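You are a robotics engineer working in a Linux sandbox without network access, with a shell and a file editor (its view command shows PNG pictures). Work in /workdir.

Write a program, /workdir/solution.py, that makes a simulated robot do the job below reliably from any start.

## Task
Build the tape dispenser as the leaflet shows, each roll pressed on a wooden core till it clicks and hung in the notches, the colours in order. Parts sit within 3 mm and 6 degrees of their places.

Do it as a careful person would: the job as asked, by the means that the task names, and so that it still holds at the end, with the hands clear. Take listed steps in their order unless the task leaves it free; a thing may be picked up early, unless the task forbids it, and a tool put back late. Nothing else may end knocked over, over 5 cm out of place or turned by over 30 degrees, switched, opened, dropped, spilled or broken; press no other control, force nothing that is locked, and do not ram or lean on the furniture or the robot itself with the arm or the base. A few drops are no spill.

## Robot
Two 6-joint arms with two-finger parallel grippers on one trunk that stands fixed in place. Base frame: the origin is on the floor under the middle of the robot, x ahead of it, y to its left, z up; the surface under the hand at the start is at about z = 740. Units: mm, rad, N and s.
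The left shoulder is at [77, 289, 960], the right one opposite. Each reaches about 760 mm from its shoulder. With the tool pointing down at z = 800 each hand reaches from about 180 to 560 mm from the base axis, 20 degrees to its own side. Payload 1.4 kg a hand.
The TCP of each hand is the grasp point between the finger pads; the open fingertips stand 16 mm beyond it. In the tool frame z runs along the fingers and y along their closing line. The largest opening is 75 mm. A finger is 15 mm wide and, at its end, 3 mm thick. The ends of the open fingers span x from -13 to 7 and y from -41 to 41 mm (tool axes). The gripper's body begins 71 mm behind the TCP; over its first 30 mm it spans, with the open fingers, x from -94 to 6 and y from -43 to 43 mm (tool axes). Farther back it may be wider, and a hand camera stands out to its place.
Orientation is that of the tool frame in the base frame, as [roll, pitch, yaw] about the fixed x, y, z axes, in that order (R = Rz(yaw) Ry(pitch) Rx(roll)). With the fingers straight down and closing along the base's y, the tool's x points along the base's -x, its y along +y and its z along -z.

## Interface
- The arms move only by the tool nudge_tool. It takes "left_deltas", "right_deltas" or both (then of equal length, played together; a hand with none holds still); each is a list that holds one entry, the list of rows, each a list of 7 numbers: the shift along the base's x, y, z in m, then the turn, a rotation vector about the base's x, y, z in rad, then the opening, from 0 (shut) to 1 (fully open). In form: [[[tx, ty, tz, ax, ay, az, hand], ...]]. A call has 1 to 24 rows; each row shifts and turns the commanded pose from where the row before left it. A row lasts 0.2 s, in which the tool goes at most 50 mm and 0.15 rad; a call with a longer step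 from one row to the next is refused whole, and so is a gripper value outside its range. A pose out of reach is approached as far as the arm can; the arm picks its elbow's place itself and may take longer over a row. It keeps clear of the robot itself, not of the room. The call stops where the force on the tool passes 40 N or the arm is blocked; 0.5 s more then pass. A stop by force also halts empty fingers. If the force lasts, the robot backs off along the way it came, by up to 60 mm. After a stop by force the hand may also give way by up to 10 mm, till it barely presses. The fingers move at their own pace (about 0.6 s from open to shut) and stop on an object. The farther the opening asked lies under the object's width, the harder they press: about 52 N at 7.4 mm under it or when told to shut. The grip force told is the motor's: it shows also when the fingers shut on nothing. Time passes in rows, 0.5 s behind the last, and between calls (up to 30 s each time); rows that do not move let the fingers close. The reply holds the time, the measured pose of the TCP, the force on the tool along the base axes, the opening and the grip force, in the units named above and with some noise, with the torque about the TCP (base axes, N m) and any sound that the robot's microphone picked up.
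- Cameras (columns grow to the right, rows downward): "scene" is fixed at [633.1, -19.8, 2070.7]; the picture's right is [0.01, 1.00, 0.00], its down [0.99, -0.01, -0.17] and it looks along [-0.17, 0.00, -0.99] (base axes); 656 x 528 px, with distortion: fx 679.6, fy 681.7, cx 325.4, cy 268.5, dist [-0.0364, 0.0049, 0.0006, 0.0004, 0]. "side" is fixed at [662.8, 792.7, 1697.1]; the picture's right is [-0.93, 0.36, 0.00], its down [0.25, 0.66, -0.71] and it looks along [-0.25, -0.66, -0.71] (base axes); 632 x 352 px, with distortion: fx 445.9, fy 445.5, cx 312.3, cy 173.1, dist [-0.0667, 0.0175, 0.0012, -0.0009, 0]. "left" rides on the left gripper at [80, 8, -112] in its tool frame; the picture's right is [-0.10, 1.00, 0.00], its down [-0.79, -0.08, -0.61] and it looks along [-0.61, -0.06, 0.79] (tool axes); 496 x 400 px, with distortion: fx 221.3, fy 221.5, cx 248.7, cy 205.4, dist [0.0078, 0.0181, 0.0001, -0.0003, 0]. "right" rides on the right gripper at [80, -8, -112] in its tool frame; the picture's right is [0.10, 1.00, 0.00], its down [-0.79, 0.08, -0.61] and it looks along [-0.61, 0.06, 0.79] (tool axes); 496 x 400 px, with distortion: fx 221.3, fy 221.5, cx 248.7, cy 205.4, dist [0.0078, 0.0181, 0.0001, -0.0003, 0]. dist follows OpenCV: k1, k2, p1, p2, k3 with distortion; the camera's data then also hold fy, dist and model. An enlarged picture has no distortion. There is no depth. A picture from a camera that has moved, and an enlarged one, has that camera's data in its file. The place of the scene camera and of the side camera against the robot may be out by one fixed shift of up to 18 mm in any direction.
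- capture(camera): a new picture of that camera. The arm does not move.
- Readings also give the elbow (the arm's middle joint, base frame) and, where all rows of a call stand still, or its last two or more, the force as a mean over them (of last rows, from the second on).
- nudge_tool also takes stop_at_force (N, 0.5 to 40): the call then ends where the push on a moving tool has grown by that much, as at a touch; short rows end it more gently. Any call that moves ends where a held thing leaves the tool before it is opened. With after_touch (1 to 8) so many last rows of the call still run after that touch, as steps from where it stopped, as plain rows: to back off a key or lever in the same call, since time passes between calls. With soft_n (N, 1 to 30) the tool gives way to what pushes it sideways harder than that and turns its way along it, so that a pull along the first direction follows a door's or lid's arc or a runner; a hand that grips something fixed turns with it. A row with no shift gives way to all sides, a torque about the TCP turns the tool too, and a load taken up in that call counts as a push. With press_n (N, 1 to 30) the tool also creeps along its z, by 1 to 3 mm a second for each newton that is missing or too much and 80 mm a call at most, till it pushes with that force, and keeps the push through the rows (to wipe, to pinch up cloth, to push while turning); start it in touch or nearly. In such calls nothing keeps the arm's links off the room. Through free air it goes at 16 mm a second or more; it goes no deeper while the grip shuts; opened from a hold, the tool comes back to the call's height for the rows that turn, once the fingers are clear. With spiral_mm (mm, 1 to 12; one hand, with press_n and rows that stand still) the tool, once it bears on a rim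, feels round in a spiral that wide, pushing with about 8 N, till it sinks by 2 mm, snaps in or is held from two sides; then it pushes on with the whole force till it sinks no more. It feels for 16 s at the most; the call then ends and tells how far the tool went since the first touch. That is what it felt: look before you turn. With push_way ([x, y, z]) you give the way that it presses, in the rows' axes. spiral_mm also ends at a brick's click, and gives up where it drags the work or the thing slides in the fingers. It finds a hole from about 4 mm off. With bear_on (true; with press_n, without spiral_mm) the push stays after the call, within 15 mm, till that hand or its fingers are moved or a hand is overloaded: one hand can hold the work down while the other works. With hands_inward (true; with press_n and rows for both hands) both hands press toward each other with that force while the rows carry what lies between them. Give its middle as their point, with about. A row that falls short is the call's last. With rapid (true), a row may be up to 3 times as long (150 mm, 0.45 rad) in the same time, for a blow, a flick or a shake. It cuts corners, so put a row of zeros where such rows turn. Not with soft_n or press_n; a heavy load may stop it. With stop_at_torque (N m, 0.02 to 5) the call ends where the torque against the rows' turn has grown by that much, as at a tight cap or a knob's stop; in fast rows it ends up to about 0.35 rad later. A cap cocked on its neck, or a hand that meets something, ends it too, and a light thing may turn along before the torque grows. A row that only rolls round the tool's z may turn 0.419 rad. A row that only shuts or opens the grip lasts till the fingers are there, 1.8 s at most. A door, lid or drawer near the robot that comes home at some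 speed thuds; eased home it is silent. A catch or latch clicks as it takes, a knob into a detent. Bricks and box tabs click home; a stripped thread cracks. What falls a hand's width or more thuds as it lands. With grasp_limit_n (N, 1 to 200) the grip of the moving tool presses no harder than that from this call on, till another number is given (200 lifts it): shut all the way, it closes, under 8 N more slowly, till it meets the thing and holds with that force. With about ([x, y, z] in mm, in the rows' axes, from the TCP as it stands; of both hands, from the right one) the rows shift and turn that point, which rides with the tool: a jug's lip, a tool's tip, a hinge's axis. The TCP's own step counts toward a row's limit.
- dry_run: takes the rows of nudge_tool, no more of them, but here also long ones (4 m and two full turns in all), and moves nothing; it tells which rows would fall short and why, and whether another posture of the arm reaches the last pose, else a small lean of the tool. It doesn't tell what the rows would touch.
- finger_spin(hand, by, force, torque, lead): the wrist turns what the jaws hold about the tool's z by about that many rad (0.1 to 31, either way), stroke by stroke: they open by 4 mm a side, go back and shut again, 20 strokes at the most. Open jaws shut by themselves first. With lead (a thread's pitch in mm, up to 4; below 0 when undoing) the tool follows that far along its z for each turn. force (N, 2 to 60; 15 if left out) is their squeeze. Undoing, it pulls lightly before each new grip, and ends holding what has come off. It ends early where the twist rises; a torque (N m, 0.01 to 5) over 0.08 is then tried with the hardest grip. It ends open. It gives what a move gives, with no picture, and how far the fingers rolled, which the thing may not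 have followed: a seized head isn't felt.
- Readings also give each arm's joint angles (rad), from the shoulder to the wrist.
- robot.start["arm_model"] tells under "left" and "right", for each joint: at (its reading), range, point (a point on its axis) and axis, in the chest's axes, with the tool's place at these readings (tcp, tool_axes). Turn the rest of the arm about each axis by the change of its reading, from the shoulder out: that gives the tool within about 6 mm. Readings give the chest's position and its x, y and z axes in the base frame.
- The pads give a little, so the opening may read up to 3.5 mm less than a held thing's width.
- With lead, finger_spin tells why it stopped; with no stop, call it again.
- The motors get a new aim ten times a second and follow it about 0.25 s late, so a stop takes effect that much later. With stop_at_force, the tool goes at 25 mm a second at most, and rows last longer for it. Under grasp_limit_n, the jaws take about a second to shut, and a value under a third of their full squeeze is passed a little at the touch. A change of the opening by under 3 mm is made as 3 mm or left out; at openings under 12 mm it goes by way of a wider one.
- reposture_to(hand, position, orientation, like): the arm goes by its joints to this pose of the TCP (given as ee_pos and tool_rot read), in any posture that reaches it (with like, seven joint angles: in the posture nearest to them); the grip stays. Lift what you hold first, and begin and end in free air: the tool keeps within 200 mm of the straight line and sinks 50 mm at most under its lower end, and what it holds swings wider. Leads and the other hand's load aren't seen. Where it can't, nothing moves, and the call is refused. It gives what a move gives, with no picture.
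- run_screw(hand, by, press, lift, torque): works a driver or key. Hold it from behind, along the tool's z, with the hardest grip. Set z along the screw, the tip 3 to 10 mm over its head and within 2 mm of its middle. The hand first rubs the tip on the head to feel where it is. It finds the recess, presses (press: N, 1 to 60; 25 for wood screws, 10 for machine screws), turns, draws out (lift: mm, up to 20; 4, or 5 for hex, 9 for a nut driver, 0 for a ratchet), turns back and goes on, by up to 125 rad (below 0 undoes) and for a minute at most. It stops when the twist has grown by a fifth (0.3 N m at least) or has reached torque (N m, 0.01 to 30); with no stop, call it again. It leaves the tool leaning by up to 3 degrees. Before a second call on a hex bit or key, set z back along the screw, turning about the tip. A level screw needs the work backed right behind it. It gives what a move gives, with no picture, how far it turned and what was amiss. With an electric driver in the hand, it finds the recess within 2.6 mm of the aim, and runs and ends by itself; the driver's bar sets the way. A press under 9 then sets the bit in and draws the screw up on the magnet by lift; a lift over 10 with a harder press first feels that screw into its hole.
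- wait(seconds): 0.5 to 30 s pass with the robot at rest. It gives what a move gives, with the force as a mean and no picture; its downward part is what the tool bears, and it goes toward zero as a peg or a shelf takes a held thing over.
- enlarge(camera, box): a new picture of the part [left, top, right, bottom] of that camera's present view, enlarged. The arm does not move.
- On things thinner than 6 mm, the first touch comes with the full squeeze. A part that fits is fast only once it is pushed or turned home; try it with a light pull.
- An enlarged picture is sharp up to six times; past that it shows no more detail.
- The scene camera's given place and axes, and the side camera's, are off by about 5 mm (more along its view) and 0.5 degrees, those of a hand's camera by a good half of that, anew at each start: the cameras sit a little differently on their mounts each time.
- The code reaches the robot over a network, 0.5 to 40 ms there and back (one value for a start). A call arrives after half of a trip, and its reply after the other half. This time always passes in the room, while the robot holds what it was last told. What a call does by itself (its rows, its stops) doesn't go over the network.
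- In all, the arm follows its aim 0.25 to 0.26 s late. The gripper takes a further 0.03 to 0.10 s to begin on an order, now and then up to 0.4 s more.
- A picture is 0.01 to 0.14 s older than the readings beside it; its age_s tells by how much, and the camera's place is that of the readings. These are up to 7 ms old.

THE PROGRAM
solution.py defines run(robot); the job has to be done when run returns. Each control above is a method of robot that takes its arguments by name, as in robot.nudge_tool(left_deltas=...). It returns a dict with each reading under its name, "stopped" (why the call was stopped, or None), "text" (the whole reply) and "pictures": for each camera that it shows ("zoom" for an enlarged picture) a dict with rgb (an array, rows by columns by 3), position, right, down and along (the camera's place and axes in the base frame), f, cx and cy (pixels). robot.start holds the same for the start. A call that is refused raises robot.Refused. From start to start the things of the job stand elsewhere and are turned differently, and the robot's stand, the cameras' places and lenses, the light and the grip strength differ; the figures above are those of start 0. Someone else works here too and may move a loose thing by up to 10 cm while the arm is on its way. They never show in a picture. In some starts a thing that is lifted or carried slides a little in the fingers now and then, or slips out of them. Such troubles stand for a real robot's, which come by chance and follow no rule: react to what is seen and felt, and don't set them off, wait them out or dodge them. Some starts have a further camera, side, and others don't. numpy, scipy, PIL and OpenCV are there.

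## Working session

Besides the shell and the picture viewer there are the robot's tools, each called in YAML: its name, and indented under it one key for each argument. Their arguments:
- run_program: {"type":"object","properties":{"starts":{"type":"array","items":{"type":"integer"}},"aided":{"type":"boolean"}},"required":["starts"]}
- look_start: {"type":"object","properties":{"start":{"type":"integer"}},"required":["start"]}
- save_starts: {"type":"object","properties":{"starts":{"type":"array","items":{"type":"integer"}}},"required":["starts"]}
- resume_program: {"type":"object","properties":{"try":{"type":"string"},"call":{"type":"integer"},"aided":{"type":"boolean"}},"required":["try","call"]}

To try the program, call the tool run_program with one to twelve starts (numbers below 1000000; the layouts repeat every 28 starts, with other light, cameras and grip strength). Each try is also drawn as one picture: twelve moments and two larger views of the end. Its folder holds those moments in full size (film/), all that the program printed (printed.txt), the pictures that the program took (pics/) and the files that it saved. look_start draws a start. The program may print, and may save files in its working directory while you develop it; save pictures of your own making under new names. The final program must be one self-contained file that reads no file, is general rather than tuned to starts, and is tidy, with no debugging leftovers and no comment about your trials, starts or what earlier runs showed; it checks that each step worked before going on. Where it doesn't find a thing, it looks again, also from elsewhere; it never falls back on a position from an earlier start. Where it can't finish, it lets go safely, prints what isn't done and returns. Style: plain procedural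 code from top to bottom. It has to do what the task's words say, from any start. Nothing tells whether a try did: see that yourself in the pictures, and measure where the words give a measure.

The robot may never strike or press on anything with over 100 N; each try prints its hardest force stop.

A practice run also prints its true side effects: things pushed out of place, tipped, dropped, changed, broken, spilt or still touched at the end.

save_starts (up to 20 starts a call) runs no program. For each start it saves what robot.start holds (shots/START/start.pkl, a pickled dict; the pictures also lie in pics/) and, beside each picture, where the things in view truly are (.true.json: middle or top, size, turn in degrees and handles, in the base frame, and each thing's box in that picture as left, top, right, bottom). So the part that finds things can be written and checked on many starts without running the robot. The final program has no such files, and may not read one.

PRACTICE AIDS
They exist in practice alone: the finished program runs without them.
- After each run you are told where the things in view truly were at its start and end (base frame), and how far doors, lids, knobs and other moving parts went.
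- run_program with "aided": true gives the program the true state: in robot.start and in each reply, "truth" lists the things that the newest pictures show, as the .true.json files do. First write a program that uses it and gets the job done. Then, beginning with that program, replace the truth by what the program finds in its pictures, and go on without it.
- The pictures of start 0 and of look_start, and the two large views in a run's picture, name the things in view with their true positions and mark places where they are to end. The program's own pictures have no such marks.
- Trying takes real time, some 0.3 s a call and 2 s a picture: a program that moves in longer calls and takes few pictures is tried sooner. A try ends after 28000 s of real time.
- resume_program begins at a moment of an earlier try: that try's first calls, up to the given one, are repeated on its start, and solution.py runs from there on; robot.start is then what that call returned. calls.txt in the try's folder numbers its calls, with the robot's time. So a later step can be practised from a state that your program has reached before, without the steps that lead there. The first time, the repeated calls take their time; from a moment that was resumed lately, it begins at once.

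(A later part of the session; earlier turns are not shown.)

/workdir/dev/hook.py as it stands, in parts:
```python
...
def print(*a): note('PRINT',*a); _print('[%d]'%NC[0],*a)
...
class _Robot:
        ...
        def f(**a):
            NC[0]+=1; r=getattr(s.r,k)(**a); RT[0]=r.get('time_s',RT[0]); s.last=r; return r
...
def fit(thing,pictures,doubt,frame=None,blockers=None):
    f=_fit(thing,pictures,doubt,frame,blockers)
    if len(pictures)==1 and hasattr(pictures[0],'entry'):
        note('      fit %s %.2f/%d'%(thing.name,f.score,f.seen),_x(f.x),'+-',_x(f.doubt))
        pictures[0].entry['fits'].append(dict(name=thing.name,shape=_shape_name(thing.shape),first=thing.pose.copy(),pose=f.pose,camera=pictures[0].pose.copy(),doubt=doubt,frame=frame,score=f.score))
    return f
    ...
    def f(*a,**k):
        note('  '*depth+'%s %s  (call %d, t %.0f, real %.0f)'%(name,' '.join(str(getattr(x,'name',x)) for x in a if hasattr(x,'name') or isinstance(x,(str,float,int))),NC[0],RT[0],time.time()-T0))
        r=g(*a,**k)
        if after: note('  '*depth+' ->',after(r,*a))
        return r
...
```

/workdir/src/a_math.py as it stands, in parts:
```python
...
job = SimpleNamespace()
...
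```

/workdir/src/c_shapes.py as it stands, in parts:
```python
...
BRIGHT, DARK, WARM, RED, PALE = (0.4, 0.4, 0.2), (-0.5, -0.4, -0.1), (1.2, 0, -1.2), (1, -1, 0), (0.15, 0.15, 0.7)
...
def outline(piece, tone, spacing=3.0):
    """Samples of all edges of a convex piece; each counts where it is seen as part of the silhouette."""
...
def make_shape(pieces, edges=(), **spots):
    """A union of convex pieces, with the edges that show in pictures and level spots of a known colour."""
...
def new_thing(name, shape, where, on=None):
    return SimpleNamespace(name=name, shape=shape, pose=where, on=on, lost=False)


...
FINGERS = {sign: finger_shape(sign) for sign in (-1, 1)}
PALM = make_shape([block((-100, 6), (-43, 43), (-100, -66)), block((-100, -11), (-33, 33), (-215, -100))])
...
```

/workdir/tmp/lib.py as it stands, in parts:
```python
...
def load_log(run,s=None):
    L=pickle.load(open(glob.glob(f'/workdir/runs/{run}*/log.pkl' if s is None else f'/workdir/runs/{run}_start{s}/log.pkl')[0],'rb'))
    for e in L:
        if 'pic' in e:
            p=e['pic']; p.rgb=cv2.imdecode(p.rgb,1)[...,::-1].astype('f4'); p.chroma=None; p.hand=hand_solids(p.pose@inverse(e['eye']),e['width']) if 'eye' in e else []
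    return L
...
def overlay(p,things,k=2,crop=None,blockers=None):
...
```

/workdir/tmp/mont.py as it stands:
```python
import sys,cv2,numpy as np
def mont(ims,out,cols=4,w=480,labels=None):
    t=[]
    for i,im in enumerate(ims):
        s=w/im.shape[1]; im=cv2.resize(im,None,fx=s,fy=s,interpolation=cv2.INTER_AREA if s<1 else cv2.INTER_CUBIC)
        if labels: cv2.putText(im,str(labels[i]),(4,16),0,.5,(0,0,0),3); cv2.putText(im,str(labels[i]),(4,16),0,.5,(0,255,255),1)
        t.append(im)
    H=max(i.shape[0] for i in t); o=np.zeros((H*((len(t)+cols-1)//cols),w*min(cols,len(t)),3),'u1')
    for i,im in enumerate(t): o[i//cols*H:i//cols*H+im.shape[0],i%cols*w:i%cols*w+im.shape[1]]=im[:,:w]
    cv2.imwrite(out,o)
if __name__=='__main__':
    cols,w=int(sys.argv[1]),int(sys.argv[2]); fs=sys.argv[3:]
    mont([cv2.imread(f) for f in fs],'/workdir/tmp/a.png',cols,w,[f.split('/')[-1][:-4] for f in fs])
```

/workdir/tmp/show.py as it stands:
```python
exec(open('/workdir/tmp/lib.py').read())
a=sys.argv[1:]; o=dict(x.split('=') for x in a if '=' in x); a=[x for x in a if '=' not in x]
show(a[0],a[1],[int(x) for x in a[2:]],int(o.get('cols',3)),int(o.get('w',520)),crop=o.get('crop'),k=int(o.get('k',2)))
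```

```bash
cd /workdir; tail -1 runs/018_start21/debug.txt; sed -n '18,75p' runs/018_start21/debug.txt | cut -c1-150; grep -A1 -E "line_up|bear_down" runs/018_start10/debug.txt | grep -- '->' | head
```

```text
END call 431 t 648 real 578 cpu 78
search   (call 52, t 120, real 71)
fit_cheek cheek 58.0  (call 52, t 120, real 111)
  pick left cheek  (call 52, t 120, real 111)
    sight 58 left n=484 jump [0.2 -0.6 -0.8 | -0.1 0.0 -0.1] tcp [181.4 176.5  95.1] w 23.5
      fit cheek 0.68/238 [0.5 -0.5 -0.0 | 0.0 -0.1 0.0] +- [0.3 0.3 0.2 | 0.2 0.4 0.2]
    sight 60 left n=0 jump [-0.0 -0.0 0.0 | -0.0 0.0 0.0] tcp [182.2 178.4  78. ] w 23.5
      fit cheek 0.70/238 [0.4 1.2 -0.3 | -0.2 -0.3 -0.1] +- [0.4 0.9 0.8 | 0.3 0.5 0.2]
    sight 66 left n=0 jump [-0.0 0.0 0.0 | -0.0 0.0 0.0] tcp [181.  177.9  90.4] w 9.2
      fit cheek 0.63/244 [0.9 -1.0 -2.0 | -0.2 -0.8 -0.3] +- [0.3 0.2 0.6 | 0.3 0.4 0.3]
   -> tilt 19 w 9.2 in-hand [-0.1 -1.0 -2.2 | -0.2 -1.0 -0.3]
  line_up left  (call 66, t 178, real 134)
    sight 68 left n=806 jump [-0.1 -1.4 -1.4 | -0.3 0.1 -0.1] tcp [351.3 167.4  93.7] w 9.2
      fit cheek 0.56/252 [0.2 1.0 -0.1 | -0.6 0.1 0.6] +- [0.4 0.3 0.6 | 0.4 0.4 0.4]
      fit base 0.86/745 [0.4 -0.5 0.1 | 0.0 0.0 0.3] +- [0.1 0.1 0.1 | 0.1 0.1 0.1]
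    sight 70 left n=954 jump [-0.1 -0.4 -0.5 | -0.1 0.1 -0.0] tcp [352.  168.3  64.4] w 9.2
      fit cheek 0.56/250 [-0.1 1.1 0.3 | -0.1 -0.1 0.2] +- [0.5 0.3 0.8 | 0.4 0.4 0.4]
      fit base 0.86/706 [-0.0 0.0 0.0 | 0.0 0.0 0.0] +- [0.1 0.1 0.1 | 0.1 0.1 0.1]
    sight 73 left n=1062 jump [-0.2 0.2 -0.2 | 0.0 0.0 0.0] tcp [351.  167.   53.2] w 9.2
      fit cheek 0.47/237 [0.8 -0.9 -1.1 | -0.3 0.5 -0.2] +- [0.4 0.3 0.7 | 0.6 0.4 0.4]
      fit base 0.86/670 [-0.0 0.1 0.0 | 0.0 0.0 0.0] +- [0.1 0.1 0.1 | 0.1 0.1 0.1]
    sight 74 left n=1048 jump [-0.0 0.0 -0.0 | 0.0 0.0 -0.0] tcp [351.  167.   53.2] w 9.2
      fit cheek 0.52/202 [0.1 1.0 1.0 | 0.1 -1.6 0.4] +- [0.4 0.3 0.7 | 0.7 0.6 0.5]
      fit base 0.85/658 [0.1 -0.0 0.0 | 0.0 0.0 0.0] +- [0.1 0.1 0.1 | 0.1 0.1 0.1]
    sight 77 left n=978 jump [-0.4 0.2 0.4 | 0.0 0.0 0.1] tcp [352.7 171.1  58.6] w 9.2
      fit cheek 0.55/250 [-0.8 1.0 -0.1 | -0.7 1.2 0.2] +- [0.4 0.3 0.7 | 0.4 0.5 0.4]
      fit base 0.86/700 [0.1 -0.0 0.0 | 0.0 0.0 -0.1] +- [0.1 0.1 0.1 | 0.1 0.1 0.1]
    sight 78 left n=969 jump [-0.0 -0.0 -0.0 | -0.0 0.0 0.0] tcp [352.7 171.   58.6] w 9.2
      fit cheek 0.61/253 [-0.1 1.2 0.6 | -0.5 -0.7 0.1] +- [0.5 0.3 0.8 | 0.4 0.6 0.4]
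      fit base 0.86/700 [0.0 0.0 0.0 | 0.0 0.0 -0.0] +- [0.1 0.1 0.1 | 0.1 0.1 0.1]
    sight 81 left n=1026 jump [-0.2 0.2 -0.2 | 0.0 0.1 -0.1] tcp [352.8 168.9  54.7] w 9.2
      fit cheek 0.59/253 [1.6 1.7 -1.8 | -1.2 0.6 0.2] +- [0.4 0.3 0.8 | 0.4 0.5 0.3]
      fit base 0.86/686 [-0.1 -0.0 -0.0 | 0.0 0.0 0.1] +- [0.1 0.1 0.1 | 0.1 0.1 0.1]
   -> [-1.0 -2.5 11.4 | -0.9 1.0 -0.4]
  bear_down left 3.0  (call 81, t 195, real 152)
   -> [-0.3 -0.1 8.6 | 0.2 -0.5 -0.2] F [-1. -1.  4.]
  line_up left  (call 83, t 201, real 156)
    sight 85 left n=708 jump [-0.5 -0.3 -0.5 | -0.1 0.1 -0.0] tcp [352.5 171.4  95.4] w 9.2
      fit cheek 0.59/244 [-1.6 -1.0 1.2 | -0.1 0.0 -0.3] +- [0.3 0.2 0.6 | 0.3 0.4 0.3]
      fit base 0.87/741 [0.1 -0.0 -0.0 | 0.0 0.0 -0.0] +- [0.1 0.1 0.1 | 0.1 0.1 0.1]
    sight 87 left n=942 jump [0.3 -0.3 -0.2 | -0.0 0.0 -0.1] tcp [350.5 167.6  61.6] w 9.2
      fit cheek 0.55/237 [0.4 -0.1 0.4 | -1.0 -1.1 -0.2] +- [0.7 0.3 1.0 | 0.4 0.6 0.4]
      fit base 0.86/701 [-0.2 0.1 -0.0 | 0.0 -0.0 0.1] +- [0.1 0.1 0.1 | 0.1 0.1 0.1]
    sight 90 left n=973 jump [-0.2 0.2 0.2 | 0.0 0.0 0.0] tcp [351.6 171.   55.9] w 9.2
      fit cheek 0.58/253 [-0.3 1.1 0.3 | -0.7 -0.0 0.1] +- [0.5 0.2 0.8 | 0.3 0.6 0.3]
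      fit base 0.86/691 [0.0 0.0 0.0 | 0.0 0.0 -0.1] +- [0.1 0.1 0.1 | 0.1 0.1 0.1]
    sight 91 left n=975 jump [-0.0 -0.0 0.0 | -0.0 0.0 -0.0] tcp [351.6 170.9  55.9] w 9.2
      fit cheek 0.56/250 [-0.5 1.1 -0.3 | -0.8 1.1 0.1] +- [0.8 0.3 1.0 | 0.3 0.6 0.3]
      fit base 0.86/691 [-0.0 0.0 0.0 | 0.0 0.0 0.0] +- [0.1 0.1 0.1 | 0.1 0.1 0.1]
    sight 94 left n=1050 jump [0.2 -0.2 -0.8 | -0.1 -0.0 -0.0] tcp [353.2 167.5  55.2] w 9.2
      fit cheek 0.50/252 [0.3 0.9 -0.2 | -0.3 0.1 0.7] +- [0.7 0.3 1.0 | 0.5 0.5 0.4]
      fit base 0.86/677 [-0.0 0.1 -0.0 | 0.0 -0.0 -0.0] +- [0.1 0.1 0.1 | 0.1 0.1 0.1]
    sight 95 left n=1043 jump [0.0 0.0 -0.0 | -0.0 0.0 -0.0] tcp [353.2 167.6  55.2] w 9.2
      fit cheek 0.50/252 [0.0 1.1 -0.0 | -0.3 0.0 0.7] +- [0.7 0.3 1.0 | 0.5 0.5 0.5]
      fit base 0.86/677 [0.0 0.0 -0.0 | 0.0 -0.0 0.0] +- [0.1 0.1 0.1 | 0.1 0.1 0.1]
    sight 98 left n=1041 jump [0.0 -0.4 -0.4 | -0.1 0.0 -0.0] tcp [352.1 168.9  54.6] w 9.2
      fit cheek 0.58/236 [-0.2 1.0 0.7 | -0.3 -0.9 0.3] +- [0.7 0.3 1.0 | 0.5 0.6 0.5]
      fit base 0.85/682 [-0.1 0.0 -0.0 | 0.0 0.0 0.0] +- [0.1 0.1 0.1 | 0.1 0.1 0.1]
   -> [-0.7 0.1 10.0 | 0.9 0.1 0.4]
   -> [0.5 1.2 11.5 | 0.9 0.2 -0.2] F [-2.  3.  4.]
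```

```bash
cd /workdir && python tmp/show.py 018 21 60 66 68 73 78 81 w=520; cp tmp/a.png tmp/b.png; python tmp/show.py 018 21 66 70 73 78 81 91 crop=cheek k=4 w=500
```

```text
(no output)
```

View /workdir/tmp/b.png

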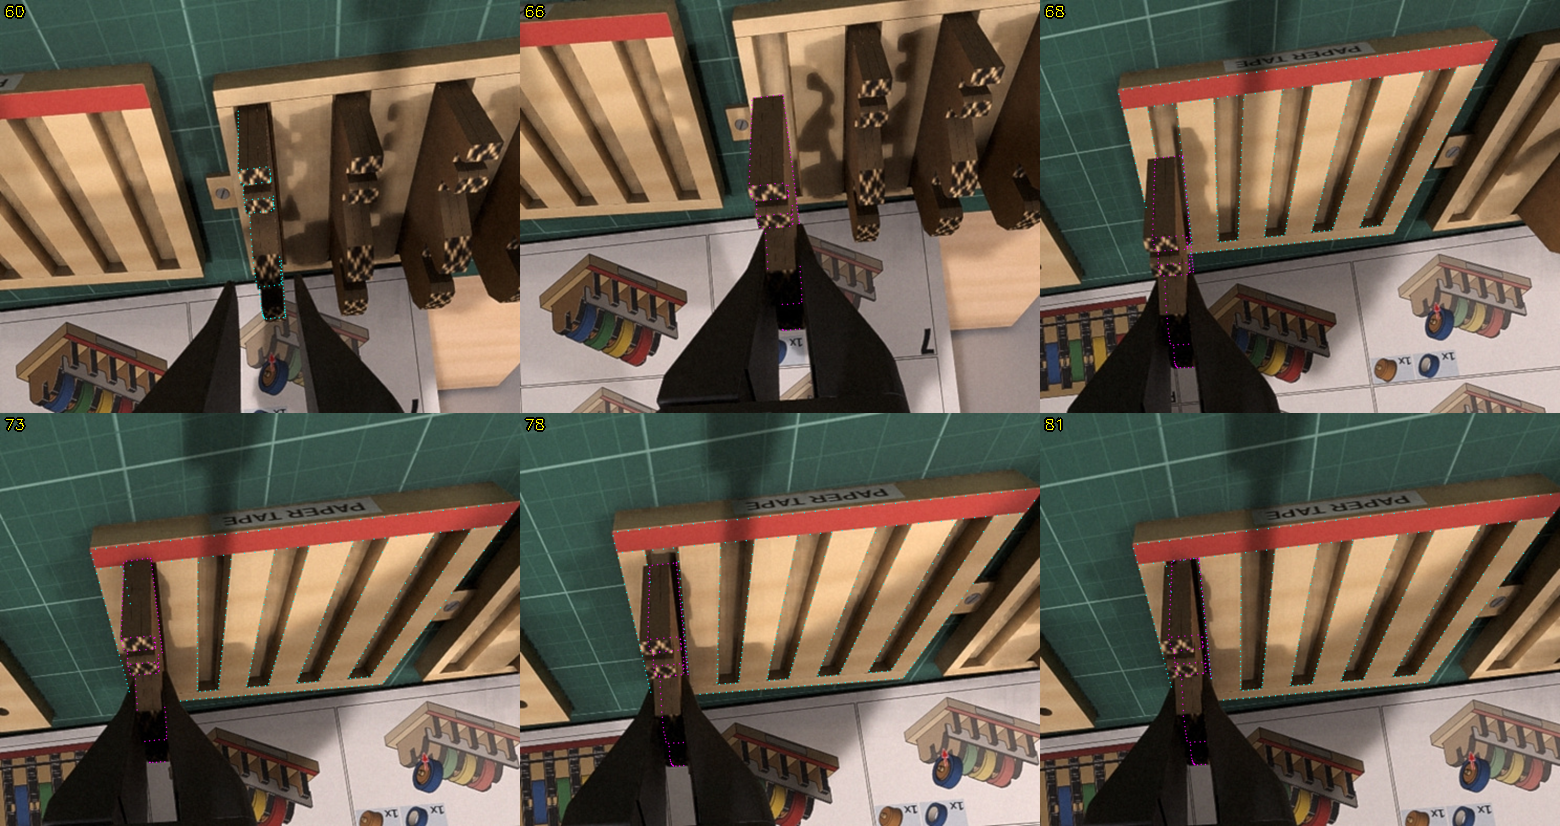

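View /workdir/tmp/a.png

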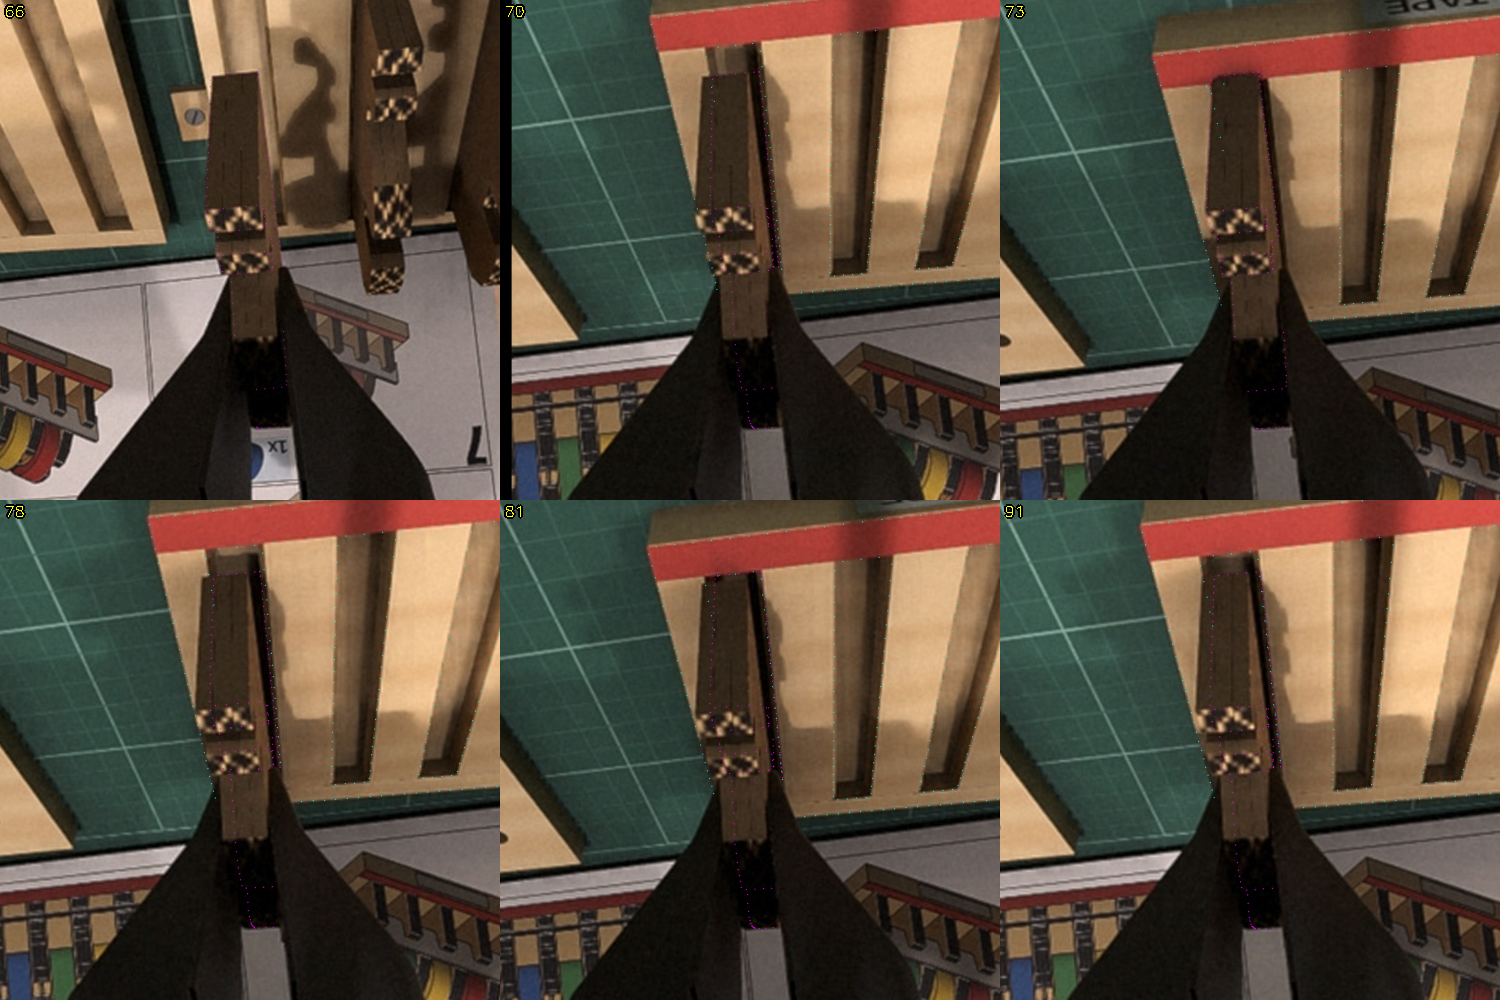

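```bash
cd /workdir && cat > tmp/t_fing.py <<'E'
exec(open('/workdir/tmp/lib.py').read())
def pair(w):
    pcs=[p+(0,sg*w/2,0) for sg in(-1,1) for p in FINGERS[sg].pieces[:2]]
    return make_shape(pcs+[PALM.pieces[0]]+[FINGERS[sg].pieces[2]+(0,sg*w/2,0) for sg in(-1,1)],[outline(p,DARK,2) for p in pcs])
job.things=[]; ims=[]
for run,s in(('018',21),('018',10)):
    L=load_log(run,s); S=[e for e in L if e['kind']=='sight']
    for cam in('left','right'):
        E=[e for e in S if e['cam']==cam]; eye=E[-1]['eye']
        for lo,hi in((70,80),(20,30),(5,12)):
            P=[e['pic'] for e in E if lo<e['width']<hi][:6]
            if not P: continue
            w=np.mean([e['width'] for e in E if lo<e['width']<hi][:6])
            for p in P: p.pose=eye; p.hand=[]
            t=new_thing('f',pair(w),np.eye(4)); f=fit(t,P,(1.5,1.5,1.5,.015,.015,.015)); print(run,s,cam,'w %.1f'%w,'%.2f'%f.score,f.x[:3],np.degrees(f.x[3:]),f.doubt[:3])
            t.pose=f.pose
            if len(ims)<4: ims.append(overlay(P[1 if len(P)>1 else 0],[t],3)[300:1100,200:1300])
mont(ims,'tmp/a.png',2,800)
E
python tmp/t_fing.py
```

```text
018 21 left w 75.0 0.81 [-0.7  -1.11  2.03] [-0.1  -4.01 -0.1 ] [0.12 0.15 0.21]
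018 21 left w 23.5 0.78 [ 0.82 -0.74  0.74] [ 0.86 -1.13  0.32] [0.47 0.14 0.84]
018 21 left w 9.2 0.67 [-0.17 -0.99  2.22] [-2.1  -2.2   1.02] [0.57 0.09 1.08]
018 21 right w 75.0 0.73 [ 0.24 -0.11 -0.09] [-0.07 -3.99 -0.11] [0.12 0.15 0.22]
018 10 left w 75.1 0.79 [ 0.15 -0.78 -2.88] [ 0.09 -3.98 -0.13] [0.12 0.17 0.2 ]
018 10 left w 23.6 0.69 [ 2.37 -0.77 -0.64] [ 0.23 -0.37  0.06] [0.48 0.16 0.83]
018 10 left w 9.2 0.64 [-0.03 -0.56  2.07] [-0.2  -1.95  2.28] [0.59 0.11 1.08]
018 10 right w 75.1 0.76 [ 0.4  -0.72 -1.02] [-0.23 -4.2   0.01] [0.11 0.15 0.21]
```

View /workdir/tmp/a.png

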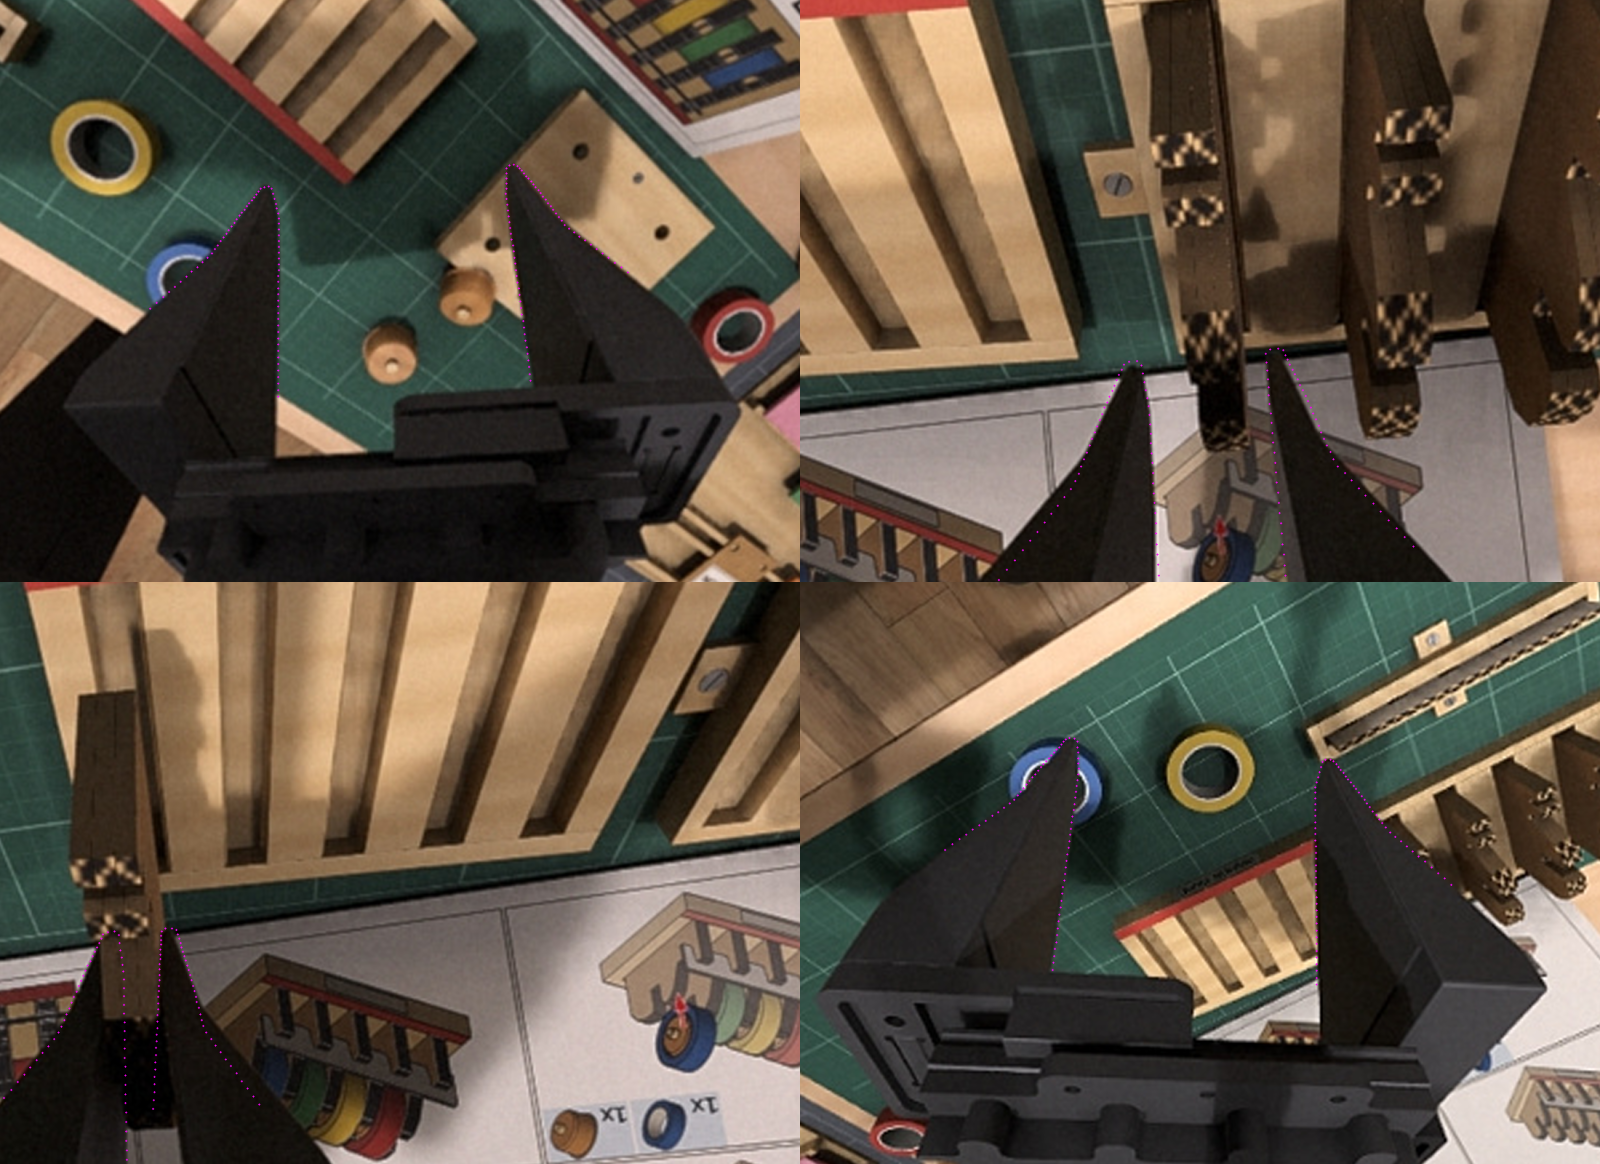

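```bash
cd /workdir && wc -l src/*.py && cat mk.sh
```

```text
  144 src/a_math.py
  186 src/b_camera.py
  233 src/c_shapes.py
  162 src/c_sight.py
  396 src/d_arm.py
  184 src/e_find.py
  167 src/f_plan.py
  224 src/g_hands.py
  115 src/h_job.py
 1811 total
#!/bin/bash
cd /workdir; cat src/*.py "$@" > solution.py; python -m py_compile solution.py
```

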